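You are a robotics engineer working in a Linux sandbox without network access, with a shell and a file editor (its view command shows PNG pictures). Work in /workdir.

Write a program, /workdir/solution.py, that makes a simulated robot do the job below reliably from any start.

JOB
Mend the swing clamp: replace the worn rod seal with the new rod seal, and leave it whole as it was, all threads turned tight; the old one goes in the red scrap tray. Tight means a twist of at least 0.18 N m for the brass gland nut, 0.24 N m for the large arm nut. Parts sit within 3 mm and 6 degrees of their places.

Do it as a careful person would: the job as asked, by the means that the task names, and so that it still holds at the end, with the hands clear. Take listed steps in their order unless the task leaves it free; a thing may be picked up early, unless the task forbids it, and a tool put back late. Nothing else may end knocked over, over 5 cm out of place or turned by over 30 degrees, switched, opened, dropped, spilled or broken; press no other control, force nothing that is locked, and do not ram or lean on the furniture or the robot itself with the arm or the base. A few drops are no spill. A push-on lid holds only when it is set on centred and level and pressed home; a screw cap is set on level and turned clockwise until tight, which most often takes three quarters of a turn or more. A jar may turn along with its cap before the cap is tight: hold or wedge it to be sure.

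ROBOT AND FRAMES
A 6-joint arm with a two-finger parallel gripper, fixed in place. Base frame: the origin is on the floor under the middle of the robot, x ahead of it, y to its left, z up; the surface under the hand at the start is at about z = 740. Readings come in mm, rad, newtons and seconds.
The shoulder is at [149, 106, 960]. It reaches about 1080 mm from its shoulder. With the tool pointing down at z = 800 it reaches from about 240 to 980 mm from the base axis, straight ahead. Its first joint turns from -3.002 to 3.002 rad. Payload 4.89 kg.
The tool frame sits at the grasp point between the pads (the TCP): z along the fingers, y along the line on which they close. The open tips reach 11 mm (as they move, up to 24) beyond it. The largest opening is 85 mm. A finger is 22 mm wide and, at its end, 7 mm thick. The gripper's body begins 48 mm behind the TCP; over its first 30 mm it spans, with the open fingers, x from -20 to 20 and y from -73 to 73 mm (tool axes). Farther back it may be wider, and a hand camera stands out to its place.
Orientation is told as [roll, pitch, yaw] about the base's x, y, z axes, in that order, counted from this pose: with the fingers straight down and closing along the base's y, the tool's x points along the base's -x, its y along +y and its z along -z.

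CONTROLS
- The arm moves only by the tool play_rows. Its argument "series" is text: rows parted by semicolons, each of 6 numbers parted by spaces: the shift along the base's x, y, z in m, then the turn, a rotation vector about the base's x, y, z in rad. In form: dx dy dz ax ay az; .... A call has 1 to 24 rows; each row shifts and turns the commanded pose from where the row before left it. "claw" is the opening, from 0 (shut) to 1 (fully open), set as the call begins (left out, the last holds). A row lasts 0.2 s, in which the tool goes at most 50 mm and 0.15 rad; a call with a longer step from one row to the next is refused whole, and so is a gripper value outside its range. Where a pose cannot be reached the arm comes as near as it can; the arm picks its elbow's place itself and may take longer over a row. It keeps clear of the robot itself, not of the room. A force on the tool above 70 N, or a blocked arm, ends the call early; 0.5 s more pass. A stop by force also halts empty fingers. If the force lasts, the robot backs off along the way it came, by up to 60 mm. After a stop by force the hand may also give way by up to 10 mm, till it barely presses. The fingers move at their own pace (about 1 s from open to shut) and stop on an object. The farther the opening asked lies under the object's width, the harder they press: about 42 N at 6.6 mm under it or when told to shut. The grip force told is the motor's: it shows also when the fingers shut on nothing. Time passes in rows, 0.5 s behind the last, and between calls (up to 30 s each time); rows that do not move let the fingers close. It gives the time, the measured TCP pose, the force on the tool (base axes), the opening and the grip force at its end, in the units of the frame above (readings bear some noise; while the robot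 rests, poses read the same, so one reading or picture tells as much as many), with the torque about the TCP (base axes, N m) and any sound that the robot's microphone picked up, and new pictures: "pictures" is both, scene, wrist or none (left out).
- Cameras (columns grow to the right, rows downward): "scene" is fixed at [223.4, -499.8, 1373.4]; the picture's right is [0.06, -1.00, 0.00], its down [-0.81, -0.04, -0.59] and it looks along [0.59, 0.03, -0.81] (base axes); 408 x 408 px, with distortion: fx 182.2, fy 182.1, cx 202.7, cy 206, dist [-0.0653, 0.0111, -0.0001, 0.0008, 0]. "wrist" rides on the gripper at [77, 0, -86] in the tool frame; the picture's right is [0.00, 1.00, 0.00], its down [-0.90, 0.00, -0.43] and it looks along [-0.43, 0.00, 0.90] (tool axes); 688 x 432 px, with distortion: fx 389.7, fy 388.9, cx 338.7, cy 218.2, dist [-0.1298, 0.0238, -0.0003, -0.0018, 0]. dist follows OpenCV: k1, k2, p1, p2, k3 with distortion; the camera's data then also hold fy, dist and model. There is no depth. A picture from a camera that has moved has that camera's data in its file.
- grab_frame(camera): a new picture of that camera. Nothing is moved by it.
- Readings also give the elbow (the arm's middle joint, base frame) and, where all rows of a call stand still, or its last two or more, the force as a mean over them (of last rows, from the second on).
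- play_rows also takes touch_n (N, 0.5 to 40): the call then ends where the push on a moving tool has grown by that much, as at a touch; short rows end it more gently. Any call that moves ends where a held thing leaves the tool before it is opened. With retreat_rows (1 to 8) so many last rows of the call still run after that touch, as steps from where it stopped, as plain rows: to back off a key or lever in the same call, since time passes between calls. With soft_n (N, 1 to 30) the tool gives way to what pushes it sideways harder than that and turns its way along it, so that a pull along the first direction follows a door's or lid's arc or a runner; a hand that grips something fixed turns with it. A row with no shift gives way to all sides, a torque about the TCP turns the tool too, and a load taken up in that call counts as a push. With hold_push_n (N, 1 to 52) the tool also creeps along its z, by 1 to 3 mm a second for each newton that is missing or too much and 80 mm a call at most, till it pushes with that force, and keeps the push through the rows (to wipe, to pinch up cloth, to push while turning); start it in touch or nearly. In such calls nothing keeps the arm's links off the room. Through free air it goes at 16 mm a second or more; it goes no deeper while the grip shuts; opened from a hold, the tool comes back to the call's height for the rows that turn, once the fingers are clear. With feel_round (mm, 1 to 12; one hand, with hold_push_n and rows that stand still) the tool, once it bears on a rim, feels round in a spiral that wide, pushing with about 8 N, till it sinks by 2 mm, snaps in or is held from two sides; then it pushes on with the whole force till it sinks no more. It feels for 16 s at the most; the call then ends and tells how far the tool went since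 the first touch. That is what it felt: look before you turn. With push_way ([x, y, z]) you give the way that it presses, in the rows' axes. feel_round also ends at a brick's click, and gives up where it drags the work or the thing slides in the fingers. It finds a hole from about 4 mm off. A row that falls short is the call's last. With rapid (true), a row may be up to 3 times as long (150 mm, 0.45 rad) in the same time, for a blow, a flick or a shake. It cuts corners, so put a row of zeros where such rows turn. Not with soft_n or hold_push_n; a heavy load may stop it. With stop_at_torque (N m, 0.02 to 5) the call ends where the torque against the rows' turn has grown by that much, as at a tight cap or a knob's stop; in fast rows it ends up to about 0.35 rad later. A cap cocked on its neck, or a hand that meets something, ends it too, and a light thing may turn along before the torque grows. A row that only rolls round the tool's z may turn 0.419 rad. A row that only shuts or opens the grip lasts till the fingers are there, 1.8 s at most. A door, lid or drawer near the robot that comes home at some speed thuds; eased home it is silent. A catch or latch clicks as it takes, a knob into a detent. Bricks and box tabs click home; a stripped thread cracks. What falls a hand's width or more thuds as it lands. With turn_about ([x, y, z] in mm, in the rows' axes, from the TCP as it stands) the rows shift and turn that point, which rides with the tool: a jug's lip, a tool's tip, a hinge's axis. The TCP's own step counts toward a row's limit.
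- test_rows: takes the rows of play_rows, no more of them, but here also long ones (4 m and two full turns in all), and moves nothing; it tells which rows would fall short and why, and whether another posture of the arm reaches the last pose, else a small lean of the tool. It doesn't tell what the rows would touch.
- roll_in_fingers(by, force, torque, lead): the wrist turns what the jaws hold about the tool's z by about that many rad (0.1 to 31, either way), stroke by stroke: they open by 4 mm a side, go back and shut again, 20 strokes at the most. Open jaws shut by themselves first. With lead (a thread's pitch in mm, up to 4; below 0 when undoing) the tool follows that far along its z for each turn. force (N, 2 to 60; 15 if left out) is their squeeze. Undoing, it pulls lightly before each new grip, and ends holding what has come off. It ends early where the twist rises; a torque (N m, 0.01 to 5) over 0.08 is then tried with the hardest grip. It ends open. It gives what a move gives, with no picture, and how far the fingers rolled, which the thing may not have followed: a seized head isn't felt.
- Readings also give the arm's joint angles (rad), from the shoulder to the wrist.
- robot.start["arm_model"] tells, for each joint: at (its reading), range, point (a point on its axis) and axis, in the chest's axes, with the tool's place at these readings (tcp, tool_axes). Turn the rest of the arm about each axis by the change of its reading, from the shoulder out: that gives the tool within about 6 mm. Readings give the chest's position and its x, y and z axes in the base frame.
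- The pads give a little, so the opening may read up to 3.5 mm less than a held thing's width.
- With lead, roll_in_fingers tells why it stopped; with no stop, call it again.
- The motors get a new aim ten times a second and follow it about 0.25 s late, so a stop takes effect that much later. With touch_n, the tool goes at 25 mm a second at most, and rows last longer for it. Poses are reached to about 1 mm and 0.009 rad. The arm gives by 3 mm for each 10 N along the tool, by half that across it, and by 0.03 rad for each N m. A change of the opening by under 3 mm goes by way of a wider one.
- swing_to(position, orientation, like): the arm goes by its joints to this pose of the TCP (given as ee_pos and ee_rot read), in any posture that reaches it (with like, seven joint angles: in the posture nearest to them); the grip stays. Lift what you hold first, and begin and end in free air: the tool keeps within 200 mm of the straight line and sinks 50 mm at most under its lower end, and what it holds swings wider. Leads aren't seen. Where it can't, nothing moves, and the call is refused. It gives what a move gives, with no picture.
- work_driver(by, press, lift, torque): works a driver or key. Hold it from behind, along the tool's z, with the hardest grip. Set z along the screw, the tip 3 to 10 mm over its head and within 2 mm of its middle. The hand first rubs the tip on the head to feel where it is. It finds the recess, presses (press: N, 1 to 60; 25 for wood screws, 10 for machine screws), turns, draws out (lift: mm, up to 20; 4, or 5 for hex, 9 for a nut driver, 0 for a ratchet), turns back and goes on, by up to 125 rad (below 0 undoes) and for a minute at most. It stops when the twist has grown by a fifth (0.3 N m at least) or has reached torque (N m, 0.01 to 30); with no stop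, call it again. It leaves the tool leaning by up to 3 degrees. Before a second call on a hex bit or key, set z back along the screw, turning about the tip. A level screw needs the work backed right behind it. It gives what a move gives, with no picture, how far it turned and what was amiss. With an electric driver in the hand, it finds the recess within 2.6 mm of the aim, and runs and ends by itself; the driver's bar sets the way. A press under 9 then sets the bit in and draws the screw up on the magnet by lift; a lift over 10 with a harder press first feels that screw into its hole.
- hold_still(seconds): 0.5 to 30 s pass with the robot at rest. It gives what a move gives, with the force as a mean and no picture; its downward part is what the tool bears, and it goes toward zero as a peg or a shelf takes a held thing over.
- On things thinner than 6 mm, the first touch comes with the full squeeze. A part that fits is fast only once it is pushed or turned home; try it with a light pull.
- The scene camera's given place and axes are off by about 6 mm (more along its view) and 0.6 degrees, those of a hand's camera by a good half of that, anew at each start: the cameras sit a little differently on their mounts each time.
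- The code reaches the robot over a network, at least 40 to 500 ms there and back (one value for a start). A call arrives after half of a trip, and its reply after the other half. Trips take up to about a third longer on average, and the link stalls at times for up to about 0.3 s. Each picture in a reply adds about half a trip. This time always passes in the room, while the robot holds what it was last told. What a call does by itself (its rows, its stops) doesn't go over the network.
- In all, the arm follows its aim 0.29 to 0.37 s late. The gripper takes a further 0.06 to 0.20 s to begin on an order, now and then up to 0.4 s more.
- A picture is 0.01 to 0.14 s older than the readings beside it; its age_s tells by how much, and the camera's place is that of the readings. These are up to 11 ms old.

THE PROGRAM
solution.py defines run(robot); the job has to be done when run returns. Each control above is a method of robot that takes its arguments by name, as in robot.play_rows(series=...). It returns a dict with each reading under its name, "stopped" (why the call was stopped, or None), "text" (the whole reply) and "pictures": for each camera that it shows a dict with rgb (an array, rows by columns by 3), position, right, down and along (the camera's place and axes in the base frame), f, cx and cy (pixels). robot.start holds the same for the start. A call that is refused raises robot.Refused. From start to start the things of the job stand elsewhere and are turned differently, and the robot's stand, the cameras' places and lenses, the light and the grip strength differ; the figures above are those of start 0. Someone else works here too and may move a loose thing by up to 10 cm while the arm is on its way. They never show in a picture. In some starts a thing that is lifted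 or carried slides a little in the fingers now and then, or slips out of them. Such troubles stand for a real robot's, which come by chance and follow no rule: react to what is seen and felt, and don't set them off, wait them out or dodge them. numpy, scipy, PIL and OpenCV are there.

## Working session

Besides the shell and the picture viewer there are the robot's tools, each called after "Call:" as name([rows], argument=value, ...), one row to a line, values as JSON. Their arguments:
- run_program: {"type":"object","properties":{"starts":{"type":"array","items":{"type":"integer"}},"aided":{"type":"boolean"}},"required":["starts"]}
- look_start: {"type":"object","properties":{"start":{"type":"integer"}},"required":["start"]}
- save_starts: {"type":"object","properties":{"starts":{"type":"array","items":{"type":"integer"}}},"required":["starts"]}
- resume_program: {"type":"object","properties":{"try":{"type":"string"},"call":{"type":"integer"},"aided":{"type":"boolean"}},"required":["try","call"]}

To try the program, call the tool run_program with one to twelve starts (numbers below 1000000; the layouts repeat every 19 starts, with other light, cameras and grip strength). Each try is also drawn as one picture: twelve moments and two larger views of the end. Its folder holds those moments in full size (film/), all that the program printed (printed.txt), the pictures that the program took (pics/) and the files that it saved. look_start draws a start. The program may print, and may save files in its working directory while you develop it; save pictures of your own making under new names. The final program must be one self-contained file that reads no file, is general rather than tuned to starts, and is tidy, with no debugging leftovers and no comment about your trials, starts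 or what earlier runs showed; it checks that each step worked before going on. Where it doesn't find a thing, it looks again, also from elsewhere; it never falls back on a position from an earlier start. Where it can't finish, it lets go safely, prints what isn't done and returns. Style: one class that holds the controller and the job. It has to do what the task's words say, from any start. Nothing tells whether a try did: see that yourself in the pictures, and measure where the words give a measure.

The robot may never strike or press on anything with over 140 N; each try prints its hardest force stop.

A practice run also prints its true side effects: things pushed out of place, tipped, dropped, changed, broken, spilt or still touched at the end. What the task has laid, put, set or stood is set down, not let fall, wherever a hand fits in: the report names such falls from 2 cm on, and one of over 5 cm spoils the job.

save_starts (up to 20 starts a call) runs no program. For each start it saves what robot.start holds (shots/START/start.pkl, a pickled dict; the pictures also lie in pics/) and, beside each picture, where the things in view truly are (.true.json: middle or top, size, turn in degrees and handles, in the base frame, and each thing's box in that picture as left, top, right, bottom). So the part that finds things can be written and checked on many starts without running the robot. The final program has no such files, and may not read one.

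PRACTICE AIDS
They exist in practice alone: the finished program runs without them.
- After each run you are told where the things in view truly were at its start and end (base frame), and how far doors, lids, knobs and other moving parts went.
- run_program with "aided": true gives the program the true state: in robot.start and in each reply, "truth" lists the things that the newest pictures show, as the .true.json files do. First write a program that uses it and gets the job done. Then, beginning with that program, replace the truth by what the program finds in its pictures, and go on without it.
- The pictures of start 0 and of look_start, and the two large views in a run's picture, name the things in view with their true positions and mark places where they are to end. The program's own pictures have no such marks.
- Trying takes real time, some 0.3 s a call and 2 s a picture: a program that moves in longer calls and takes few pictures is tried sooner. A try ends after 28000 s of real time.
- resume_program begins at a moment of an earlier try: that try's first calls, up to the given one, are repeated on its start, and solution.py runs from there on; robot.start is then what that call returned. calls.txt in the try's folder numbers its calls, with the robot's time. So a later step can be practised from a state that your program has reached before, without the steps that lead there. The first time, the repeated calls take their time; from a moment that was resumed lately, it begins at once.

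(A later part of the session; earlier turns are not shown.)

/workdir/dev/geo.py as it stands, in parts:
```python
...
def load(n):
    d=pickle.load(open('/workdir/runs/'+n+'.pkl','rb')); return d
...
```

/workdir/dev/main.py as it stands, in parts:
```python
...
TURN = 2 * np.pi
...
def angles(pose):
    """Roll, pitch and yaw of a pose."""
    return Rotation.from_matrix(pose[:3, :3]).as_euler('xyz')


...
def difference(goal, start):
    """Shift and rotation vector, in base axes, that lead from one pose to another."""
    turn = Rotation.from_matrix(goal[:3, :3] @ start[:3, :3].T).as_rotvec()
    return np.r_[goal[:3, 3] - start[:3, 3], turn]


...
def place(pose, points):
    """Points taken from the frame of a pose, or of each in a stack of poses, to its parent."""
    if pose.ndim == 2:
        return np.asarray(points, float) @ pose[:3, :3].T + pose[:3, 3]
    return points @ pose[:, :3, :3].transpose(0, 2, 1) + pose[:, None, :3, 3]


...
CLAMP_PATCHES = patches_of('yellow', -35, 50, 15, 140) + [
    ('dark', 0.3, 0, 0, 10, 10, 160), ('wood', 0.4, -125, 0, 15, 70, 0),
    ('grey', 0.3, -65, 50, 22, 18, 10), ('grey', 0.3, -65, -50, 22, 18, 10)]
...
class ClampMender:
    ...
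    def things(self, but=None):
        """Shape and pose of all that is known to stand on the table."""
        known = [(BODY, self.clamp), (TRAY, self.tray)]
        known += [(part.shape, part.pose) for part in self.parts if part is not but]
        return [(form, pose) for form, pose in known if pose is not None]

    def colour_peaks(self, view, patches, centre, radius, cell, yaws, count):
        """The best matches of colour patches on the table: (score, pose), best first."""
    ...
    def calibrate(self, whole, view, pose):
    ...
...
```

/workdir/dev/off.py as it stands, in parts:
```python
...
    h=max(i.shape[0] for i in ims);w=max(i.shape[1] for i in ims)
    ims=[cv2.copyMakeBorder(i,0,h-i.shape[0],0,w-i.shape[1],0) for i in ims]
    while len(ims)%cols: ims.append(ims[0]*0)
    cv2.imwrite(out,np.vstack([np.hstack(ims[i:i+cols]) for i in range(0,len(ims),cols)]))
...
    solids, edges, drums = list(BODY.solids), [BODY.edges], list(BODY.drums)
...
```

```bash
        turns = [0] if part.round else np.arange(-0.12, 0.13, 0.02)
        pose = self.scan(view, part.shape, seat, others, np.eye(3),
                         [[0], [0], np.arange(-1, top, 0.5), [0], [0], turns])
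        pose, quality, _ = self.fit([view], part.shape, pose, others, np.eye(3),
                                    (0.2, 0.2, 3, 0, 0, 0 if part.round else 0.05))
        if quality < 0.45:
            return None
        part.pose = pose
        return pose[2, 3] - seat[2, 3]

    def measure_hold(self):
        """Sees where the held part sits in the fingers, in which it may have slid."""
        view, part = self.look(), self.held
        axes, shifts = view.hand[:3, :3], np.arange(-8, 8.1, 0.8)
        pose = self.scan(view, part.shape, view.hand @ self.in_hand, [], axes,
                         [shifts, [0], shifts, [0], np.arange(-0.15, 0.16, 0.05), [0]])
        pose, quality, _ = self.fit([view], part.shape, pose, [], axes, (2, 0.5, 2, 0, 0.03, 0))
        if quality < 0.45:
            raise RuntimeError(f'the {part.name} sits badly in the fingers')
        self.in_hand = inv(view.hand) @ pose

    # ------------------------------------------------------------------------ handling

    def hand_balls(self, opening):
        """Centres and radii of balls that make up the hand, its wrist and its camera."""
        tip, gap = -self.fingertip(opening), opening / 2
        balls = [(0, 0, 80, 40), (0, 0, 135, 45), (0, 0, 200, 55)]
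        balls += [(-77, y, 92, 28) for y in (-30, 0, 30)]
        for side in (-1, 1):
            balls += [(x, side * (gap + 4), tip + z, 4.5) for x in (-7, 0, 7) for z in (4, 12)]
            balls += [(0, side * (gap + 9), tip + 28, 13), (0, side * (gap + 17), 25, 18),
                      (0, side * (gap / 2 + 30), 50, 22)]
        return np.array(balls)[:, :3], np.array(balls)[:, 3]

    def distance_to_things(self, points, but):
        return np.min([solid_distance(solid, place(inv(pose), points))
                       for form, pose in self.things(but) for solid in form.solids], axis=0)

    def clearance(self, hands, part):
        """For each hand pose, the gap to the nearest thing, and how much of it overhangs clutter."""
        centres, radii = self.hand_balls(part.opening)
        centres = place(np.array(hands), centres)
        gap = (self.distance_to_things(centres, part) - radii).min(axis=1)
        overhang = np.clip(radii - self.room(centres), 0, None) * (
            centres[..., 2] - radii < self.table + 140)
        return gap, overhang.sum(axis=1)

    def seat_hold(self, part):
        """The hand pose, in the part's frame, with which the arm can work at its seat."""
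        swing = part.stroke / 2 if part.lead else 0.0
        for hold in part.holds:
            hand = self.clamp @ part.seat @ hold
            if part is self.arm_nut:
                hand[:3, :3] = hold[:3, :3]
            if (YAW_RANGE[0] + swing <= angles(hand)[2] <= YAW_RANGE[1] - swing
                    and self.can_reach(raised(hand, part.hover))):
                return inv(self.clamp @ part.seat) @ hand
        raise RuntimeError(f'the seat of the {part.name} is out of reach')

    def choose_grip(self, part, hold):
        """The pose that the part is taken to have and the hand pose for picking it up."""
        if part.round:
            poses = [frame(part.pose[:3, 3], yaw) for yaw in np.arange(0, TURN, TURN / 24)]
            options = [(pose, pose @ hold) for pose in poses]
            extra = np.array([abs(angles(hand)[2]) for _, hand in options])
        else:
            options = [(part.pose, part.pose @ other) for other in part.holds]
            extra = np.array([0 if np.allclose(other, hold) else 12 for other in part.holds])
        gap, overhang = self.clearance([hand for _, hand in options], part)
        for index in np.argsort(extra + 0.03 * overhang - np.minimum(gap, 15)):
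            if gap[index] > 0 and self.can_reach(raised(options[index][1], 45)):
                return options[index]
        raise RuntimeError(f'there is no room to grip the {part.name}')

    def pick_up(self, part):
        """Finds a part on the table and lifts it."""
        hold = self.seat_hold(part)
        self.locate(part)
        pose, hand = self.choose_grip(part, hold)
        hold = inv(pose) @ hand
        self.travel(raised(hand, 45), opening=part.opening + 6)
        quality, pose = self.match_lying(self.look(), part, pose, 4)
        if quality < 0.45:
            raise RuntimeError(f'the {part.name} is no longer where it was seen')
        part.pose, hand = pose, pose @ hold
        self.move(raised(hand, 25), rest=2)
        self.settle()
        if self.feel_to(hand) > 2.5:
            raise RuntimeError(f'the fingers met something above the {part.name}')
        self.grip(part)
        self.take(part)
        self.lift(15)

    def choose_place(self, part):
        """A pose on bare table near the clamp for the held part, with room for the hand."""
        yaw = angles(self.clamp)[2]
        if part.round:
            yaw = -angles(inv(self.in_hand))[2]
        ticks = np.arange(-264, 265, 12)
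        poses = np.array([frame(self.clamp[:3, 3] + (x, y, 0), yaw) @ part.rest
                          for x, y in product(ticks, ticks)])
        x, _, half_x, half_y, _, _, _ = part.shape.solids[0]
        outline = np.vstack([border(x, 0, half_x, half_y, 0, 5, 12)[:, :3], [x, 0, 5]])
        points = place(poses, outline)
        margin = np.minimum(self.room(points), self.distance_to_things(points, part)).min(axis=1)
        hands = poses @ inv(self.in_hand)
        gap, overhang = self.clearance(hands, part)
        offsets = poses[:, :3, 3] - self.clamp[:3, 3]
        cost = (norm(offsets, axis=1) + 0.5 * offsets @ self.outward(self.clamp) + 0.1 * overhang
                - 4 * np.minimum(margin, 42) - 2 * np.minimum(gap, 35))
        fitting = np.flatnonzero((margin > 20) & (gap > 10))
        for index in fitting[np.argsort(cost[fitting])][:20]:
            if self.can_reach(raised(hands[index], 45)):
                return poses[index]
        raise RuntimeError(f'there is no free place for the {part.name}')

    def set_down(self, pose):
        """Lowers the held part until it stands at this pose, and lets go of it."""
        hand = pose @ inv(self.in_hand)
        self.travel(raised(hand, 35))
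        if self.feel_to(raised(hand, -12), 3.0, 3.0) > 24:
            raise RuntimeError(f'something is in the way of the {self.held.name}')
        self.release()
        self.lift(30)

    def park(self):
        """Sets the held part down on the table, after a look that the place is still free."""
        pose = self.choose_place(self.held)
        for _ in range(3):
            hand = pose @ inv(self.in_hand)
            self.travel(self.overhead(hand)[0])
            self.look()
            seen, pose = pose, self.choose_place(self.held)
            if norm(pose[:3, 3] - seen[:3, 3]) < 40:
                break
        self.set_down(pose)

    def slide_home(self, part):
        """Lowers the held part over the rod until it sits, feeling round where it catches."""
        hand = self.clamp @ part.seat @ inv(self.in_hand)
        self.travel(raised(hand, part.hover - 4))
        for _ in range(4):
            self.feel_to(raised(self.aim, hand[2, 3] - 4 - self.aim[2, 3]))
            if self.hand[2, 3] - hand[2, 3] < 3:
                return
            self.follow([self.aim] * 3, hold_push_n=5, feel_round=3, push_way=[0, 0, -1])
        raise RuntimeError(f'the {part.name} does not go down to its seat')

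    # ------------------------------------------------------------------------ threads

    def stroke_start(self, nut, hold, height, way):
        """The hand pose at which a stroke begins; way is 1 for undoing and -1 for doing up."""
        return raised(self.clamp @ nut.seat @ frame(yaw=-way * nut.stroke / 2) @ hold, height)

    def unscrew(self, nut, hold, height):
        """Undoes a nut stroke by stroke, until a light pull draws it off."""
        axis = (self.clamp @ nut.seat)[:3, 3]
        self.grip(nut)
        for _ in range(int(2 * THREAD_TURNS * TURN / nut.stroke)):
            turn = self.spin(axis, nut.stroke, nut.lead, 0.395)
            self.follow([self.aim] * 4 + turn + [raised(turn[-1], 4)] * 4, opening=0)
            if not nut.width[0] <= self.width <= nut.width[1]:
                raise RuntimeError(f'the fingers lost the {nut.name}')
            if self.pull < 3.5 and self.move(raised(self.aim, 8), 2, touch_n=6):
                nut.pose = self.hand @ frame((0, 0, -hold[2, 3]), -angles(hold)[2])
                return
            height = min(height + nut.lead * nut.stroke / TURN, THREAD_TURNS * nut.lead + 1)
            start = self.stroke_start(nut, hold, height, 1)
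            back = [frame(start[:3, 3], angles(turn[-1])[2])]
            self.follow(back * 4 + between(back[0], start, 1, 0.395), opening=nut.opening)
            self.settle()
        raise RuntimeError(f'the {nut.name} does not come off')

    def start_thread(self, nut):
        """Sets the held nut on its thread and turns it until it withstands a pull."""
        seat = self.clamp @ nut.seat
        axis, entry = seat[:3, 3], THREAD_TURNS * nut.lead
        yaw = angles(self.aim @ self.in_hand)[2]
        hand = frame(axis + (0, 0, entry), yaw) @ inv(self.in_hand)
        self.travel(raised(hand, 9))
        for attempt in range(3):
            if self.feel_to(raised(hand, -5), 2.5, 1.5) < 1:
                raise RuntimeError(f'the {nut.name} missed its thread')
            if attempt:
                self.follow([self.aim] * 3, hold_push_n=4, feel_round=3, push_way=[0, 0, -1])
            turn = [raised(pose, -2.5) for pose in self.spin(axis, -QUARTER, nut.lead)]
            self.follow([raised(self.aim, -2.5)] * 3 + turn, stop_at_torque=0.15)
            down = self.hand[2, 3]
            self.follow([raised(self.aim, 7)] * 4)
            if self.pull > 4 and self.hand[2, 3] - down < 2:
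                self.follow([raised(self.aim, -4.5)] * 2)
                return entry - nut.lead / 4
            self.move(raised(self.aim, 4))
            self.move(raised(hand, 9), rest=2)
        raise RuntimeError(f'the {nut.name} does not take its thread')

    def screw_down(self, nut, hold, height):
        """Runs a nut down its thread, stroke by stroke, and tightens it."""
        axis = (self.clamp @ nut.seat)[:3, 3]
        for _ in range(int(2 * THREAD_TURNS * TURN / nut.stroke)):
            start = self.stroke_start(nut, hold, height, -1)
            back = frame(start[:3, 3], angles(self.aim)[2])
            self.follow([back] * 4 + between(back, start, 1, 0.395), opening=nut.opening)
            self.settle()
            height = max(0.0, height - nut.lead * nut.stroke / TURN)
            turn = self.spin(axis, -nut.stroke, nut.lead, 0.395 if height > 1.2 else 0.13)
            self.grip(nut)
            if not self.follow(turn, stop_at_torque=0.12):
                return self.tighten(nut, axis, angles(turn[-1])[2])
        raise RuntimeError(f'the {nut.name} does not come tight')

    def tighten(self, nut, axis, last_yaw):
        """Turns on in small steps until the twist is well over what is asked, and returns it.

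        The jaws begin to ride up the nut's corners at about one and a half times that twist.
        """
        if angles(self.aim)[2] - last_yaw < 0.7:
            self.follow([self.aim] * 4 + self.spin(axis, QUARTER / 2), opening=nut.opening)
            self.grip(nut)
        twist, narrowest = 0.0, self.width
        while angles(self.aim)[2] > last_yaw and twist < 1.45 * nut.twist:
            self.follow(self.spin(axis, -0.04) * 2)
            readings = [self.state['moment'][2]]
            while len(readings) < 5 and np.mean(readings) > nut.twist:
                self.follow([self.aim])
                readings.append(self.state['moment'][2])
            twist, narrowest = max(twist, np.mean(readings)), min(narrowest, self.width)
            if self.width > narrowest + 1.0:
                break
        self.follow([self.aim], opening=nut.opening)
        if twist < 1.15 * nut.twist:
            raise RuntimeError(f'the {nut.name} took only {twist:.2f} N m')
        return twist

    # ------------------------------------------------------------------------ the job

    def inspect_seat(self, part, hand):
        """Hovers over a part's seat. Returns how high it sits there, or None."""
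        self.travel(raised(hand, part.hover), opening=part.opening)
        return self.height_on_seat(part, self.look())

    def take_off(self, part):
        """Takes a part off the clamp. Returns False if it is not on the clamp."""
        hold = self.seat_hold(part)
        hand = self.stroke_start(part, hold, 0, 1) if part.lead else self.clamp @ part.seat @ hold
        height = self.inspect_seat(part, hand)
        if height is None:
            return False
        height = max(0.0, height)
        if self.feel_to(raised(hand, height)) > 2.5:
            raise RuntimeError(f'the fingers met something above the {part.name}')
        if part.lead:
            self.unscrew(part, hold, height)
        else:
            self.grip(part)
        self.take(part)
        self.lift(hand[2, 3] + part.hover - self.aim[2, 3])
        return True

    def remove(self, part):
        if self.take_off(part):
            self.park()
        else:
            self.locate(part)

    def look_in_tray(self):
        """Finds the tray again and tells whether the worn seal lies in it."""
        for _ in range(2):
            centre = self.tray[:3, 3]
            view = self.look_at(centre, 300, angles(self.tray)[2])
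            if not self.spot_tray(view, centre, 150):
                if not any(self.spot_tray(wide, centre, 400) for wide in self.survey()):
                    break
            elif norm(self.tray[:3, 3] - centre) < 30:
                floor = list(product(np.arange(-40, 41, 2), np.arange(-54, 55, 2), [12]))
                pixels = self.project(view, place(self.tray, floor))
                taken = self.sample(view.clear - view.colours['red'], pixels)
                return taken.sum() * 4 > 350
        raise RuntimeError('the scrap tray was not found')

    def scrap(self, seal):
        if self.look_in_tray():
            return
        if not self.take_off(seal):
            self.pick_up(seal)
        for _ in range(3):
            centre = self.tray[:3, 3]
            poses = [self.tray @ frame((0, 0, TRAY_FLOOR), yaw - angles(inv(self.in_hand))[2])
                     for yaw in (-QUARTER, QUARTER)]
            hands = [pose @ inv(self.in_hand) for pose in poses]
            order = np.argsort([hand[:3, 2] @ self.outward(hand) for hand in hands])
            best = next((index for index in order if self.can_reach(hands[index])), None)
            if best is None:
                raise RuntimeError('the scrap tray is out of reach')
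            self.travel(self.within_reach(frame(centre + (0, 0, TRANSIT + 20),
                                                angles(hands[best])[2])))
            if not self.spot_tray(self.look(), centre, 150):
                raise RuntimeError('the scrap tray is no longer where it was seen')
            if norm(self.tray[:3, 3] - centre) < 10:
                break
        self.set_down(poses[best])
        if not self.look_in_tray():
            raise RuntimeError(f'the {seal.name} is not in the tray')

    def install(self, part):
        """Puts a part on the clamp, tightens it if it is a nut, and checks that it sits."""
        hold = self.seat_hold(part)
        seat = self.clamp @ part.seat
        hand = self.stroke_start(part, hold, 0, -1) if part.lead else seat @ hold
        height = None
        if part.pose is not None and norm(part.pose[:2, 3] - seat[:2, 3]) < 25:
            height = self.inspect_seat(part, hand)
        if height is not None and part.lead:
            height = max(0.0, height)
            self.feel_to(raised(hand, height))
        elif height is None or height > 2:
            if height is None:
                self.pick_up(part)
            else:
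                self.take_off(part)
            if norm(difference(inv(self.in_hand), hold)[3:]) > 1:
                raise RuntimeError(f'the {part.name} has to be gripped another way')
            self.travel(raised(hand, part.hover))
            self.measure_hold()
            if part.lead:
                height = self.start_thread(part)
            else:
                self.slide_home(part)
            self.release()
        if part.lead:
            twist = self.screw_down(part, hold, height)
            print(f'The {part.name} is tightened to {twist:.2f} N m.')
        self.lift(hand[2, 3] + part.hover - self.aim[2, 3])
        height = self.inspect_seat(part, hand)
        if height is None or height > 2:
            raise RuntimeError(f'the {part.name} does not sit in its place')

    def recover(self):
        """Gets the hand free and empty after a setback."""
        self.aim = self.hand
        if not self.held and self.state['grasp_force'] > 5:
            self.follow([self.aim], opening=self.width + 12)
        top = self.overhead(self.aim)
        if top and not self.move(top[0], 5, touch_n=15):
            raise RuntimeError('the hand cannot be drawn up')
        if self.held:
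            self.park()

    def persist(self, step, *arguments):
        """Does a step, and after a setback does it again from what is then to be seen."""
        for attempt in range(ATTEMPTS):
            try:
                if attempt:
                    self.recover()
                return step(*arguments)
            except self.setbacks as setback:
                print(f'Setback: {setback}.')
        raise RuntimeError(f'{ATTEMPTS} attempts failed')

    def find_loose_things(self):
        seal = tray = False
        for count, view in enumerate(self.survey(), 1):
            tray = tray or self.spot_tray(view, self.clamp[:3, 3], 420)
            seal = seal or self.spot(view, self.new_seal, self.clamp[:3, 3], 420)
            if count >= 3 and tray and seal:
                return
        raise RuntimeError('the new rod seal or the scrap tray was not found')

    def stand_clear(self):
        """Sets down what is still held and takes the hand up and away from the work."""
        try:
            self.recover()
        except self.setbacks:
            if self.held:
                self.feel_to(raised(self.aim, self.table - self.aim[2, 3]), 3.0)
                self.release()
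                self.lift(30)
        if self.clamp is not None:
            back = self.clamp[:3, 3] - 150 * self.outward(self.clamp) + (0, 0, TRANSIT + 100)
            self.travel(self.within_reach(frame(back)), opening=85)

    def mend(self):
        steps = [('find the clamp', self.find_clamp),
                 ('find the new rod seal and the scrap tray', self.find_loose_things)]
        steps += [(f'take off the {part.name}', self.remove, part) for part in self.stack[::-1]]
        steps += [('put the worn rod seal in the scrap tray', self.scrap, self.worn_seal)]
        steps += [(f'fit the {part.name}', self.install, part)
                  for part in (self.new_seal, *self.stack)]
        steps += [('see that the worn rod seal is still in the tray', self.scrap, self.worn_seal)]
        try:
            while steps:
                self.persist(*steps[0][1:])
                steps.pop(0)
            print('The clamp is mended.')
        except RuntimeError as reason:
            print(f'Stopped, as {reason}. Not done: {"; ".join(step[0] for step in steps)}.')
        try:
            self.stand_clear()
        except self.setbacks as reason:
            print(f'The hand is not clear of the work: {reason}.')


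def run(robot):
    ClampMender(robot).mend()
EOF
cat > dev/off.py <<'EOF'
import sys,pickle,time; sys.path.insert(0,'/workdir/dev')
from main import *
class Fake:
    Refused=KeyError
    def __init__(s,start): s.start=start
def ld(n): return pickle.load(open('/workdir/runs/'+n+'.pkl','rb'))
def mk(s,start=None):
    return ClampMender(Fake(start or pickle.load(open(f'/workdir/shots/{s}/start.pkl','rb'))))
def vw(m,n):
    d=ld(n) if isinstance(n,str) else n; m.state=dict(m.state,ee_pos=d['ee_pos'],ee_rot=d['ee_rot'],grip_width=d['w'])
    hand=m.given_camera(d['pic'])@inv(m.nominal_mount); hand[:3,3]=d['ee_pos']; v=m.read(d['pic'],hand); v.rgb=d['pic']['rgb']; v.truth=d.get('truth'); return v
def overlay(m,v,form,pose,others=(),k=3,size=None,gain=0):
    pts,px,nr=m.visible_edges(v,form,pose,list(others))
    im=(255*(v.rgb[:,:,::-1]/255.)**.7).astype(np.uint8); im[v.clear<.5]=(im[v.clear<.5]*[1.0,.6,.6]+[50,0,0]).clip(0,255)
    c=m.project(v,place(pose,form.edges[:,:3])); lo,hi=c.min(0),c.max(0); mid=(lo+hi)/2; h=(hi-lo).max()/2+14
    if size: k=size/(2*h)
    n=int(round(2*h*k)); M=np.array([[k,0,n/2-k*mid[0]],[0,k,n/2-k*mid[1]]]); im=cv2.warpAffine(im,M,(n,n),flags=cv2.INTER_CUBIC)
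    if len(px):
        o,w=m.nearest_edges(v,px,nr,2)
        for q,oo,ww in zip(px,o,w): cv2.circle(im,tuple(np.round((M[:,:2]@q+M[:,2])*8).astype(int)),8,(255,255,0) if abs(oo)<.8 and ww>EDGE_CONTRAST else (0,0,255),-1,cv2.LINE_AA,3)
    return im
def sheet(ims,cols,out='/workdir/pics/m.png'):
    h=max(i.shape[0] for i in ims);w=max(i.shape[1] for i in ims)
    ims=[cv2.copyMakeBorder(i,0,h-i.shape[0],0,w-i.shape[1],0) for i in ims]
    while len(ims)%cols: ims.append(ims[0]*0)
    cv2.imwrite(out,np.vstack([np.hstack(ims[i:i+cols]) for i in range(0,len(ims),cols)]))
def whole(m):
    solids, edges, drums = list(BODY.solids), [BODY.edges], list(BODY.drums)
    for part in m.stack:
        x, y, z = part.seat[:3, 3]; offset = np.array([x, y, 0, 0, 0, z, z])
        solids += [solid + offset for solid in part.shape.solids]; drums += [solid + offset for solid in part.shape.drums]; edges.append(part.shape.edges + [x, y, z, 0, 0, 0])
    return shape(solids, edges, drums)
np.set_printoptions(precision=2,suppress=True,linewidth=200)
EOF
cat > dev/t2.py <<'EOF'
from off import *
import json
yaws=np.arange(0,TURN,TURN/36)
for s in range(19):
    m=mk(s); t=time.time(); v=m.read(m.robot.start['pictures']['scene'])
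    T={x['name']:x for x in json.load(open(f'/workdir/shots/{s}/pics/000_scene.true.json'))['things']}; C=np.array(T['scrap']['top'])-[20,240,4]
    pk=m.colour_peaks(v,CLAMP_PATCHES,(700,0),750,6.0,yaws,3)
    print(s,[(round(float(a),2),np.round(p[:2,3]-C[:2]).tolist(),round(angles(p)[2],2)) for a,p in pk],round(time.time()-t,1),m.nominal_mount[:3,3],m.robot.start['arm_model']['point'][0])
EOF
cd dev; python t2.py | sed 's/np.float64//g'
```

```text
/dev/vda        252G  1.9G   80G   3% /
0 [(2.23, [-6.0, -8.0], (0.0)), (1.68, [18.0, -8.0], (0.0)), (1.61, [-84.0, -8.0], (3.14))] 1.0 [-77.7   -0.17  86.6 ] [60.0, 0.0, 0.0]
1 [(1.98, [0.0, 2.0], (0.0)), (1.53, [-22.0, 3.0], (0.17)), (1.44, [-8.0, 21.0], (0.52))] 0.9 [-77.6   0.6  86.4] [60.0, 0.0, 0.0]
2 [(2.18, [-4.0, 0.0], (0.0)), (1.59, [16.0, -10.0], (-0.17)), (1.51, [-28.0, 0.0], (0.0))] 0.8 [-76.4  -0.7  86.5] [60.0, 0.0, 0.0]
3 [(2.07, [-2.0, 8.0], (0.0)), (1.56, [-27.0, 13.0], (0.17)), (1.56, [-11.0, 30.0], (0.52))] 0.9 [-76.23  -0.8   86.45] [60.0, 0.0, 0.0]
4 [(1.43, [-2.0, -14.0], (0.0)), (1.27, [-23.0, -14.0], (-0.17)), (1.22, [-723.0, 534.0], (2.09))] 0.9 [-76.5   0.9  86.5] [60.0, 0.0, 0.0]
5 [(1.62, [2.0, 26.0], (0.0)), (1.42, [9.0, 4.0], (-0.52)), (1.42, [5.0, 46.0], (0.35))] 0.9 [-77.7  -0.2  86.5] [60.0, 0.0, 0.0]
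6 [(2.21, [-8.0, -8.0], (0.0)), (1.55, [-29.0, -6.0], (0.17)), (1.45, [16.0, -8.0], (0.0))] 0.9 [-76.4  -0.9  86.7] [60.0, 0.0, 0.0]
7 [(2.14, [-4.0, 2.0], (0.0)), (1.62, [-28.0, 2.0], (0.0)), (1.53, [-10.0, 21.0], (0.52))] 0.8 [-77.5   0.9  86.5] [60.0, 0.0, 0.0]
8 [(2.28, [-14.0, -2.0], (0.0)), (1.71, [-86.0, -2.0], (3.14)), (1.58, [-62.0, -2.0], (3.14))] 0.8 [-76.8   0.8  86.4] [60.0, 0.0, 0.0]
9 [(2.13, [-14.0, 0.0], (0.0)), (1.56, [10.0, 0.0], (0.0)), (1.52, [-38.0, 2.0], (0.17))] 0.8 [-77.5   0.8  86.4] [60.0, 0.0, 0.0]
10 [(1.94, [10.0, -4.0], (0.0)), (1.51, [-14.0, -4.0], (0.0)), (1.4, [7.0, 17.0], (0.52))] 0.9 [-75.9  -0.1  86.5] [60.0, 0.0, 0.0]
11 [(2.14, [-10.0, -4.0], (0.0)), (1.57, [-32.0, 7.0], (0.35)), (1.55, [-15.0, 18.0], (0.52))] 0.9 [-77.4   -0.35  86.2 ] [60.0, 0.0, 0.0]
12 [(1.98, [16.0, 28.0], (0.0)), (1.61, [-9.0, 30.0], (0.17)), (1.53, [38.0, 38.0], (0.17))] 0.8 [-76.2   1.2  87. ] [60.0, 0.0, 0.0]
13 [(2.01, [-20.0, -2.0], (0.0)), (1.51, [-26.0, 23.0], (0.52)), (1.5, [-44.0, -2.0], (0.0))] 0.9 [-77.4   -0.67  86.3 ] [60.0, 0.0, 0.0]
14 [(1.51, [-22.0, 52.0], (0.0)), (1.35, [-18.0, 25.0], (-0.52)), (1.29, [2.0, 52.0], (0.0))] 0.8 [-76.2   0.4  86.5] [60.0, 0.0, 0.0]
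15 [(1.4, [14.0, 20.0], (0.0)), (1.31, [16.0, -0.0], (-0.35)), (1.3, [-328.0, -286.0], (3.14))] 0.8 [-77.6   0.3  86.8] [60.0, 0.0, 0.0]
16 [(2.0, [-6.0, -10.0], (0.0)), (1.6, [18.0, -4.0], (0.0)), (1.5, [-5.0, 11.0], (0.52))] 0.8 [-76.53  -0.75  86.45] [60.0, 0.0, 0.0]
17 [(1.84, [23.0, -28.0], (-0.17)), (1.51, [15.0, -4.0], (0.35)), (1.5, [-0.0, -23.0], (-0.17))] 0.8 [-77.1   1.   86.6] [60.0, 0.0, 0.0]
18 [(2.08, [10.0, 14.0], (0.0)), (1.55, [-14.0, 14.0], (0.0)), (1.55, [5.0, 39.0], (0.52))] 0.8 [-77.7   0.3  86.8] [60.0, 0.0, 0.0]
```

```bash
cd /workdir/dev; cat > t3.py <<'EOF'
from off import *
yaws=np.arange(0,TURN,TURN/36); ims=[]; out={}
for s in range(1,13):
    m=mk(s); W=whole(m); t=time.time(); v=vw(m,f'018_start{s}/o0')
    T={x['name']:x for x in v.truth}; C=np.array(T['scrap']['top'])-[20,240,4]
    score,pose=m.colour_peaks(v,CLAMP_PATCHES,C+[20,-30,0],360,3.,yaws,1)[0]
    views=iter([vw(m,f'018_start{s}/c{i}') for i in range(6)]); used=[]
    def la(*a): used.append(next(views)); return used[-1]
    m.look_at=la; f0=m.fit; qs=[]
    def ft(*a,**k): r=f0(*a,**k); qs.append(round(float(r[1]),2)); return r
    m.fit=ft
    ok=m.calibrate(W,v,pose)
    ch=inv(m.nominal_mount)@m.mount
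    print(s,round(float(score),2),ok,qs,m.clamp[:3,3]-C,'yaw %.4f'%angles(m.clamp)[2],ch[:3,3],Rotation.from_matrix(ch[:3,:3]).as_rotvec()*1000,round(time.time()-t,1))
    out[s]=(m.mount,m.clamp,C)
    if s in (2,7): ims+=[overlay(m,used[i],W,m.clamp,size=540) for i in (1,3,4)]
sheet(ims,3); pickle.dump(out,open('cal.pkl','wb'))
EOF
python t3.py
```

```text
1 2.14 True [0.72, 0.75] [-0.36 -0.3  -0.67] yaw -0.0007 [ 0.46  0.04 -2.31] [ 1.93  8.14 -6.68] 2.3
2 2.14 True [0.74, 0.7] [-0.28 -0.62 -1.03] yaw -0.0026 [ 2.42 -1.34  0.05] [-2.54 -2.47  1.67] 2.1
3 2.14 True [0.83, 0.78] [-0.01 -0.17 -0.57] yaw -0.0022 [0.94 3.7  2.05] [9.19 0.65 1.7 ] 2.2
4 2.14 True [0.82, 0.78] [-0.16 -0.21  0.02] yaw -0.0026 [ 2.33  3.39 -0.02] [-6.9   2.71  4.27] 2.1
5 2.14 True [0.88, 0.8] [ 0.06 -0.18 -0.49] yaw -0.0020 [ 1.79 -1.69  0.41] [ 3.26 -2.82 -2.53] 2.1
6 2.13 True [0.83, 0.78] [-0.39 -0.27 -0.73] yaw 0.0013 [ 1.65 -0.33 -0.46] [ 4.03  6.94 -0.41] 2.0
7 2.13 True [0.82, 0.77] [-0.01 -0.54 -0.16] yaw -0.0042 [-0.54 -0.73 -1.14] [-0.63 -6.91  2.79] 1.8
8 2.14 True [0.75, 0.76] [-0.19 -0.28 -0.53] yaw 0.0008 [1.26 3.64 1.79] [-3.95  6.4   4.51] 1.8
9 2.13 True [0.78, 0.75] [ 0.23 -0.17 -0.22] yaw -0.0016 [-4.25  1.72  4.36] [-0.2  -2.66 -1.03] 1.9
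10 2.13 True [0.86, 0.76] [-0.08 -0.42  0.02] yaw -0.0034 [-1.11 -1.87  5.25] [-1.55 -1.92  5.19] 1.7
11 2.13 True [0.77, 0.78] [-0.13 -0.32 -1.08] yaw 0.0005 [ 1.58  1.48 -0.6 ] [-6.04  4.62  1.92] 2.0
12 2.14 True [0.86, 0.8] [-0.07 -0.29 -0.3 ] yaw 0.0017 [-5.64  0.89 -3.48] [-2.4   0.67  3.77] 2.0
```

View /workdir/pics/m.png

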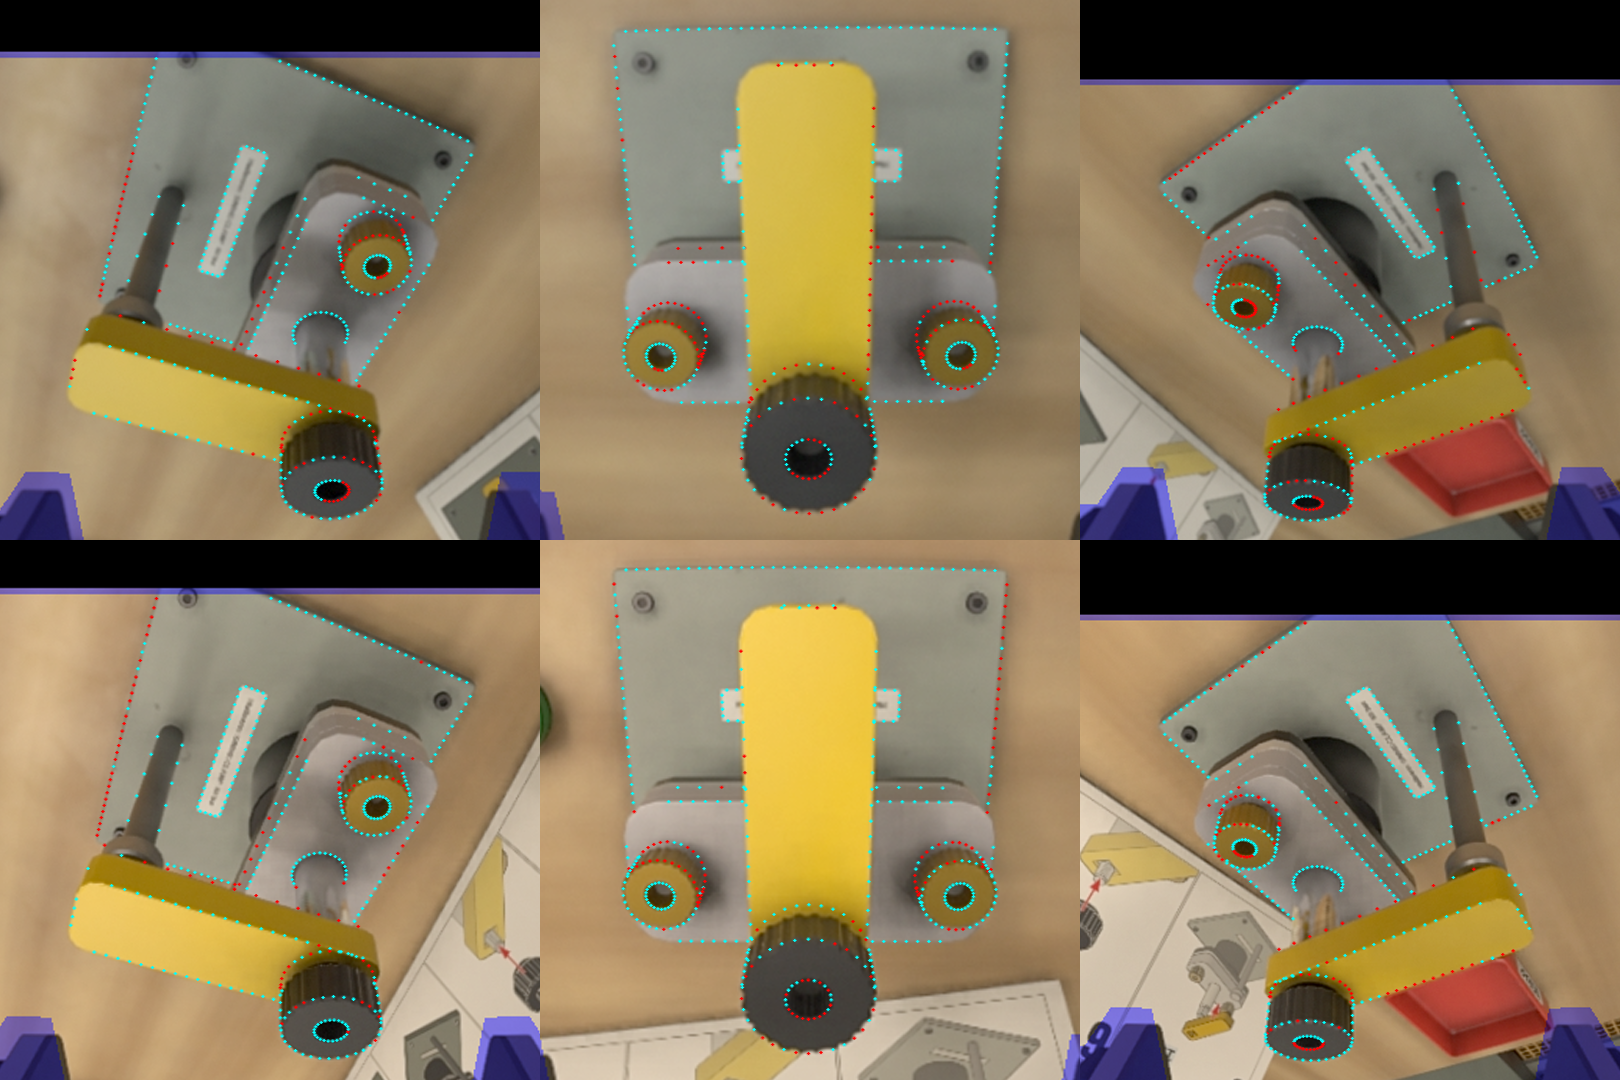

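```bash
cd /workdir; cat > dev/wrap.py <<'EOF'


# ======================= development wrapper =======================
import pickle, traceback, time
np.set_printoptions(precision=2,suppress=True,linewidth=200)
class Logged(ClampMender):
    n=0; step=''; calls=0
    def log(s,*a):
        with open('log.txt','a') as f: print('%6.0f'%s.state['time_s'],*a,file=f)
    def follow(s,poses,opening=None,**o):
        try: r=super().follow(poses,opening,**o)
        finally:
            st=s.state; s.calls+=1
            with open('moves.txt','a') as f: print('%6.0f'%st['time_s'],len(poses),opening,{k:v for k,v in o.items()},'aim',s.aim[:3,3],angles(s.aim),'err',difference(s.hand,s.aim)*[1,1,1,1e3,1e3,1e3],'F',st.get('mean force',st['wrist_force']),'M',st['moment'],'w',st['grip_width'],(st['stopped'] or '')[:60],st.get('sound',''),file=f)
            if st.get('sound'): s.log('SOUND',st['sound'])
            if 'feel_round' in o: s.log('feel',st.get('the tool went since the first touch'),st['stopped'])
        return r
    def look(s):
        v=super().look(); pic=s.state['pictures']['wrist']; s.n+=1; v.n=s.n; v.rgb=pic['rgb']; v.truth=s.state.get('truth')
        d={'pic':{k:x for k,x in pic.items() if k!='rgb'},'png':cv2.imencode('.png',pic['rgb'])[1],'ee_pos':s.state['ee_pos'],'ee_rot':s.state['ee_rot'],'w':s.width,'truth':v.truth,'mount':s.mount,'clamp':s.clamp,'tray':s.tray,'held':s.held and s.held.name,'in_hand':s.in_hand,'poses':[p.pose for p in s.parts],'step':s.step}
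        pickle.dump(d,open('v%03d.pkl'%s.n,'wb')); return v
    def fit(s,views,form,pose,others,axes,spread,**k):
        r=super().fit(views,form,pose,others,axes,spread,**k); v=views[-1]
        name=next((n for n in ('SEAL','PLATE','ARM','GLAND_NUT','ARM_NUT') if globals()[n] is form),'whole'); e=''
        if v.truth and name!='whole':
            c=place(r[0],{'SEAL':(0,0,9),'PLATE':(0,0,9),'ARM':(-35,0,4.5),'GLAND_NUT':(0,0,9),'ARM_NUT':(0,0,10)}[name])
            t=min([t for t in v.truth if 'centre' in t],key=lambda t:norm(c-t['centre']),default=None)
            if t: e='%s err %s yaw %s tilt %s'%(t['name'][:9],c-t['centre'],t['yaw'],t['tilt'])
        who=traceback.extract_stack()[-2].name
        s.log('  fit v%d'%v.n,who,name,'q%.2f'%r[1],r[0][:3,3],np.degrees(angles(r[0])),e)
        with open('fits.pkl','ab') as f: pickle.dump((v.n,who,name,r[0],r[1]),f)
        return r
    def measure_hold(s):
        a=s.in_hand; super().measure_hold(); s.log('  slid',difference(s.in_hand,a)*[1,1,1,57.3,57.3,57.3])
    def persist(s,step,*a):
        s.step=step.__name__+' '+(a[0].name if a else ''); s.log('STEP',s.step,'calls',s.calls); return super().persist(step,*a)
    def recover(s):
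        s.log('RECOVER'); return super().recover()
def run(robot):
    m=Logged(robot); pickle.dump({k:v for k,v in robot.start.items()},open('start.pkl','wb'))
    import builtins; p=builtins.print
    def pr(*a,**k):
        if 'file' not in k: m.log('PRINT',*a)
        p(*a,**k)
    globals()['print']=pr
    m.mend()
EOF
cat dev/main.py dev/wrap.py > solution.py
```

```text
(no output)
```

Call:
run_program(starts=[0], aided=true)

```text
start 0: the program ran to its end; ended at 977 s after 460 calls; force stops 0; side effects: none; picture: runs/020_start0/film.png
truly, at the start (base frame, mm): new rod seal middle [806.0, -373.0, 749.0], turned 136.0 degrees; gland plate middle [790.0, -220.0, 815.0], turned -90.0 degrees; clamp arm middle [755.0, -220.0, 871.0], turned -90.0 degrees; brass gland nut middle [790.0, -174.0, 833.0], turned -90.0 degrees; brass gland nut middle [790.0, -266.0, 833.0], turned -90.0 degrees; large arm nut middle [790.0, -220.0, 893.0], turned -90.0 degrees; scrap top [810.0, 20.0, 744.0], turned -90.0 degrees
truly, at the end (base frame, mm): new rod seal middle [806.0, -373.0, 749.0], turned 136.0 degrees; gland plate middle [658.0, 32.0, 749.0], turned -90.0 degrees; clamp arm middle [636.0, -87.0, 748.0], turned -91.0 degrees; brass gland nut middle [693.0, -365.0, 749.0], turned -43.0 degrees; brass gland nut middle [634.0, -292.0, 749.0], turned -45.0 degrees; large arm nut middle [622.0, -196.0, 750.0], turned 158.0 degrees; worn rod seal middle [655.0, -435.0, 749.0], turned -105.0 degrees; scrap top [810.0, 20.0, 744.0], turned -90.0 degrees; red scrap tray middle [810.0, 20.0, 755.0], turned -90.0 degrees
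Setback: the fingers did not close on the worn rod seal.
Setback: the scrap tray is no longer where it was seen.
Setback: the worn rod seal slipped out of the fingers.
Setback: the scrap tray is no longer where it was seen.
Setback: the scrap tray is no longer where it was seen.
Stopped, as 5 attempts failed. Not done: put the worn rod seal in the scrap tray; fit the new rod seal; fit the gland plate; fit the brass gland nut; fit the brass gland nut; fit the clamp arm; fit the large arm nut; see that the worn rod seal is still in the tray.
```

```bash
cd /workdir; cat runs/020_start0/log.txt | cut -c1-200
```

```text
     0 STEP find_clamp  calls 0
     8   fit v1 calibrate whole q0.77 [ 788.95 -220.62  732.53] [0.   0.   0.06] 
    50   fit v7 calibrate whole q0.82 [ 789.72 -220.19  739.27] [0.   0.   0.16] 
    50 STEP find_loose_things  calls 22
    56   fit v8 match_lying SEAL q0.81 [ 805.24 -371.84  739.27] [0. 0. 0.] new rod s err [-0.76  1.16 -0.73] yaw 136.0 tilt 0
    72 STEP remove large arm nut calls 29
    84   fit v11 height_on_seat ARM_NUT q0.55 [ 789.78 -220.25  882.22] [0.   0.   0.16] large arm err [-0.22 -0.25 -0.78] yaw -90.0 tilt 0
   186 STEP remove clamp arm calls 60
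   192   fit v13 height_on_seat ARM q0.98 [ 789.53 -220.34  866.52] [0.   0.   0.34] clamp arm err [-0.47 -0.55  0.02] yaw -90.0 tilt 0
   217 STEP remove brass gland nut calls 73
   228   fit v15 height_on_seat GLAND_NUT q0.60 [ 789.75 -266.14  823.94] [0.   0.   0.16] brass gla err [-0.25 -0.14 -0.06] yaw -90.0 tilt 0
   433 STEP remove brass gland nut calls 155
   443   fit v17 height_on_seat GLAND_NUT q0.58 [ 789.76 -174.36  823.32] [0.   0.   0.16] brass gla err [-0.24 -0.36 -0.68] yaw -90.0 tilt 0
   636 STEP remove gland plate calls 229
   643   fit v19 height_on_seat PLATE q0.98 [ 789.88 -220.08  805.64] [0.   0.   0.04] gland pla err [-0.12 -0.08 -0.36] yaw -90.0 tilt 0
   682 STEP scrap worn rod seal calls 245
   699   fit v23 height_on_seat SEAL q0.41 [ 789.6  -220.19  801.28] [0.   0.   0.16] worn rod  err [-0.4  -0.19  1.28] yaw -90.0 tilt 0
   707   fit v24 match_lying SEAL q0.00 [ 805.72 -220.19  739.27] [0. 0. 0.] worn rod  err [ 15.72  -0.19 -60.73] yaw -90.0 tilt 0
   707   fit v24 match_lying SEAL q0.00 [ 807.72 -240.19  739.27] [0. 0. 0.] worn rod  err [ 17.72 -20.19 -60.73] yaw -90.0 tilt 0
   713   fit v25 match_lying SEAL q0.00 [ 823.72 -222.19  739.27] [0. 0. 0.] worn rod  err [ 33.72  -2.19 -60.73] yaw -90.0 tilt 0
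   713   fit v25 match_lying SEAL q0.50 [718.94 177.6  739.27] [0. 0. 0.] gland pla err [ 60.94 145.6   -0.73] yaw -90.0 tilt 0
   713   fit v25 match_lying SEAL q0.49 [770.74 187.22 739.27] [0. 0. 0.] red scrap err [-39.26 167.22  -6.73] yaw -90.0 tilt 0
   718   fit v26 match_lying SEAL q0.00 [ 795.72 -264.19  739.27] [0. 0. 0.] worn rod  err [  5.72 -44.19 -60.73] yaw -90.0 tilt 0
   718   fit v26 match_lying SEAL q0.43 [525.47 -83.04 739.27] [0. 0. 0.] clamp arm err [-110.53    3.96    0.27] yaw -91.0 tilt 6
   718   fit v26 match_lying SEAL q0.51 [382.32 -79.58 739.26] [0. 0. 0.] clamp arm err [-253.68    7.42    0.26] yaw -91.0 tilt 6
   732   fit v27 match_lying SEAL q0.48 [377.66 -81.44 739.25] [  0.   0. 135.] clamp arm err [-258.34    5.56    0.25] yaw -91.0 tilt 6
   740 PRINT Setback: the fingers did not close on the worn rod seal.
   740 RECOVER
   766   fit v29 height_on_seat SEAL q0.61 [ 789.6  -220.12  800.08] [0.   0.   0.16] worn rod  err [-0.4  -0.12  0.08] yaw -90.0 tilt 0
   791 PRINT Setback: the scrap tray is no longer where it was seen.
   791 RECOVER
   804 PRINT Setback: the worn rod seal slipped out of the fingers.
   804 RECOVER
   832   fit v33 height_on_seat SEAL q0.34 [ 789.76 -220.19  799.96] [0.   0.   0.16] new rod s err [-16.24 152.81  59.96] yaw 136.0 tilt 0
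   840   fit v34 match_lying SEAL q0.75 [ 600.15 -356.99  739.26] [0. 0. 0.] worn rod  err [ 0.15 -0.99 -0.74] yaw -16.0 tilt 0
   840   fit v34 match_lying SEAL q0.54 [ 521.7  -246.38  739.26] [0. 0. 0.] large arm err [-100.3   -50.38   -1.74] yaw 158.0 tilt 0
   840   fit v34 match_lying SEAL q0.48 [ 521.97 -296.77  739.27] [0. 0. 0.] worn rod  err [-78.03  59.23  -0.73] yaw -16.0 tilt 0
   850   fit v35 match_lying SEAL q0.71 [ 600.22 -355.7   739.36] [  0.   0. 180.] worn rod  err [ 0.22  0.3  -0.64] yaw -16.0 tilt 0
   869 PRINT Setback: the scrap tray is no longer where it was seen.
   869 RECOVER
   910   fit v39 height_on_seat SEAL q0.39 [ 789.72 -220.18  799.86] [0.   0.   0.16] new rod s err [-16.28 152.82  59.86] yaw 136.0 tilt 0
   918   fit v40 match_lying SEAL q0.70 [727.88 -87.71 739.28] [0. 0. 0.] worn rod  err [-1.12  0.29 -0.72] yaw -106.0 tilt 0
   924   fit v41 match_lying SEAL q0.69 [729.12 -87.87 739.37] [ 0.  0. 90.] worn rod  err [ 0.12  0.13 -0.63] yaw -106.0 tilt 0
   942 PRINT Setback: the scrap tray is no longer where it was seen.
   942 PRINT Stopped, as 5 attempts failed. Not done: put the worn rod seal in the scrap tray; fit the new rod seal; fit the gland plate; fit the brass gland nut; fit the brass gland nut; fit the clam
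   942 RECOVER
```

```bash
cd /workdir; ls -l --time-style=full-iso runs/020_start0/{start.pkl,v011.pkl,v015.pkl,v017.pkl,v019.pkl,v041.pkl,film.png} runs/019_start9/{solution.py,film.png} | awk '{print $7,$9}'; awk '$1>755 && $1<812' runs/020_start0/moves.txt | cut -c1-230; cat >> dev/off.py <<'EOF'
def lv(run,n,m=None):
    d=pickle.load(open('/workdir/runs/%s/v%03d.pkl'%(run,n),'rb')); d['pic']['rgb']=cv2.imdecode(d['png'],1)
    if m is None: m=mk(0,pickle.load(open('/workdir/runs/%s/start.pkl'%run,'rb')))
    m.mount,m.clamp,m.tray,m.in_hand=d['mount'],d['clamp'],d['tray'],d['in_hand']
    if m.clamp is not None: m.table=m.clamp[2,3]
    for p,q in zip(m.parts,d['poses']): p.pose=q
    m.held=next((p for p in m.parts if p.name==d['held'] and p.pose is None),None)
    v=vw(m,d); v.step=d['step']; return m,v
def fits(run):
    f=open('/workdir/runs/%s/fits.pkl'%run,'rb'); out=[]
    while True:
        try: out.append(pickle.load(f))
        except EOFError: return out
def label(im,t): cv2.putText(im,t,(3,12),0,0.42,(0,255,255),1,cv2.LINE_AA); return im
EOF
cat > dev/show.py <<'EOF'
from off import *
# show.py run:n run:n ...  (whole pictures)
ims=[]
for a in sys.argv[1:]:
    if ':' in a: run,a=a.split(':')
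    m,v=lv(run,int(a)); ims.append(label(cv2.resize((255*(v.rgb[:,:,::-1]/255.)**.8).astype(np.uint8),None,fx=.8,fy=.8,interpolation=cv2.INTER_AREA),'%s v%s %s'%(run,a,v.step)))
sheet(ims,3)
EOF
cat > dev/showfit.py <<'EOF'
from off import *
import main
# showfit.py run [minq] [n ...]
run=sys.argv[1]; ns=[int(x) for x in sys.argv[2:]]; ims=[]
for n,who,name,pose,q in fits(run):
    if name=='whole' or q==0 or (ns and n not in ns): continue
    m,v=lv(run,n); form=getattr(main,name); oth=[(f,p) for f,p in m.things() if not(f is form and norm(p[:3,3]-pose[:3,3])<20)]
    ims.append(label(overlay(m,v,form,pose,[] if who=='measure_hold' else oth,size=320),'v%d %s q%.2f'%(n,who[:8],q)))
sheet(ims,5,'/workdir/pics/m2.png')
EOF
cd dev; python show.py 020_start0:20 21 22 23 29 30 33 34 36; python showfit.py 020_start0 8 11 13 15 17 19 23 26 29 33 35 39 41
```

```text
00:00:00.000000000 runs/019_start9/film.png
16:24:05.473101951 runs/019_start9/solution.py
00:00:00.000000000 runs/020_start0/film.png
16:43:58.562915861 runs/020_start0/start.pkl
16:45:14.306206497 runs/020_start0/v011.pkl
16:47:52.706871192 runs/020_start0/v015.pkl
16:51:02.829771296 runs/020_start0/v017.pkl
16:54:29.893347605 runs/020_start0/v019.pkl
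16:58:30.962968373 runs/020_start0/v041.pkl
   760 17 46 {} aim [ 789.7  -213.19  938.87] [-0.   -0.52 -1.57] err [ 0.2   1.29  0.73  3.6  -1.73 -2.04] F [-0.33, -0.37, 0.11] M [0.0, 0.0, -0.01] w 45.9  
   761 3 None {} aim [ 789.7  -213.19  938.87] [-0.   -0.52 -1.57] err [ 0.2  -1.21 -0.47  3.6  -1.73 -2.04] F [-0.03, -0.26, -0.02] M [0.01, 0.0, 0.01] w 45.9  
   763 3 None {} aim [ 789.7  -213.19  938.87] [-0.   -0.52 -1.57] err [ 0.2   0.99 -0.27 -5.43  6.03 -0.56] F [0.11, -0.29, -0.05] M [0.03, 0.0, 0.0] w 45.9  
   764 3 None {} aim [ 789.7  -213.19  938.87] [-0.   -0.52 -1.57] err [ 0.1  -0.11  0.03 -5.38 -3.49  7.97] F [0.15, -0.41, 0.03] M [0.0, 0.01, -0.02] w 45.9  
   766 1 None {'pictures': 'wrist'} aim [ 789.7  -213.19  938.87] [-0.   -0.52 -1.57] err [ 0.   -0.11 -0.07 -5.39 -1.76  6.96] F [-0.1, -0.08, 0.27] M [0.01, -0.01, 0.02] w 45.9  
   773 27 None {'touch_n': 4.0} aim [ 789.7  -213.19  833.68] [-0.   -0.52 -1.57] err [-0.1  -0.11 -0.28 -5.39 -1.76  6.96] F [0.1, -0.7, 1.2] M [-0.02, 0.0, 0.0] w 45.9  
   775 1 0 {} aim [ 789.7  -213.19  833.68] [-0.   -0.52 -1.57] err [ 0.   -0.51  0.32 -0.39 -3.47  3.96] F [0.04, 0.04, 0.07] M [0.02, -0.02, 0.03] w 35.7  
   780 22 None {'touch_n': 15} aim [ 789.7  -213.19  938.87] [-0.   -0.52 -1.57] err [ 0.    0.19  0.43  1.61 -1.73  2.96] F [-0.3, 0.3, -0.1] M [0.0, 0.0, 0.02] w 35.7  
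   788 29 None {} aim [810.72  16.81 961.27] [0.   0.   1.57] err [ 0.48 -1.11 -0.47 -2.    2.    0.2 ] F [0.16, -0.14, -0.03] M [-0.03, 0.01, -0.01] w 35.7  
   790 3 None {} aim [810.72  16.81 961.27] [0.   0.   1.57] err [ 0.38 -0.21 -0.57 -2.    2.    0.2 ] F [0.14, -0.05, -0.01] M [0.01, -0.02, 0.01] w 35.7  
   791 1 None {'pictures': 'wrist'} aim [810.72  16.81 961.27] [0.   0.   1.57] err [ 0.38 -0.21 -0.57 -2.    2.    0.2 ] F [-0.38, 0.04, -0.42] M [0.03, -0.03, -0.01] w 35.7  
   797 20 None {} aim [ 615.3  -388.06  941.27] [ 0.   -0.52 -0.  ] err [-0.5  -0.14 -0.57 -6.04 -6.01  0.48] F [-0.46, -0.31, 0.03] M [-0.03, 0.03, -0.02] w 35.7  
   798 3 None {} aim [ 615.3  -388.06  941.27] [ 0.   -0.52 -0.  ] err [-0.2  -0.24  0.43  4.34  1.99 -1.5 ] F [0.22, -0.32, -0.26] M [0.0, -0.02, 0.01] w 35.7  
   800 1 None {'pictures': 'wrist'} aim [ 615.3  -388.06  941.27] [ 0.   -0.52 -0.  ] err [-0.3  -0.24  0.33  4.34  1.99 -1.5 ] F [0.23, 0.26, -0.08] M [-0.01, 0.01, 0.03] w 35.7  
   802 1 None {} aim [ 591.3  -364.06  941.27] [ 0.   -0.52 -0.  ] err [ 0.5   0.06  0.23  4.34  1.99 -1.5 ] F [-0.1, 0.5, 0.5] M [0.01, 0.05, -0.01] w 35.7  
   804 8 None {} aim [ 591.4 -363.5  808.7] [ 0.01 -0.52 -0.  ] err [0. 0. 0. 0. 0. 0.] F [0.21, 0.05, -0.43] M [-0.01, -0.02, 0.0] w 0.0 stopped in row 8: the held thing left the tool; the commande 
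   806 1 12.0 {} aim [ 591.4 -363.5  808.7] [ 0.01 -0.52 -0.  ] err [0.  0.1 0.  0.  0.  0. ] F [-0.12, 0.02, 0.07] M [-0.02, 0.01, 0.0] w 11.7  
```

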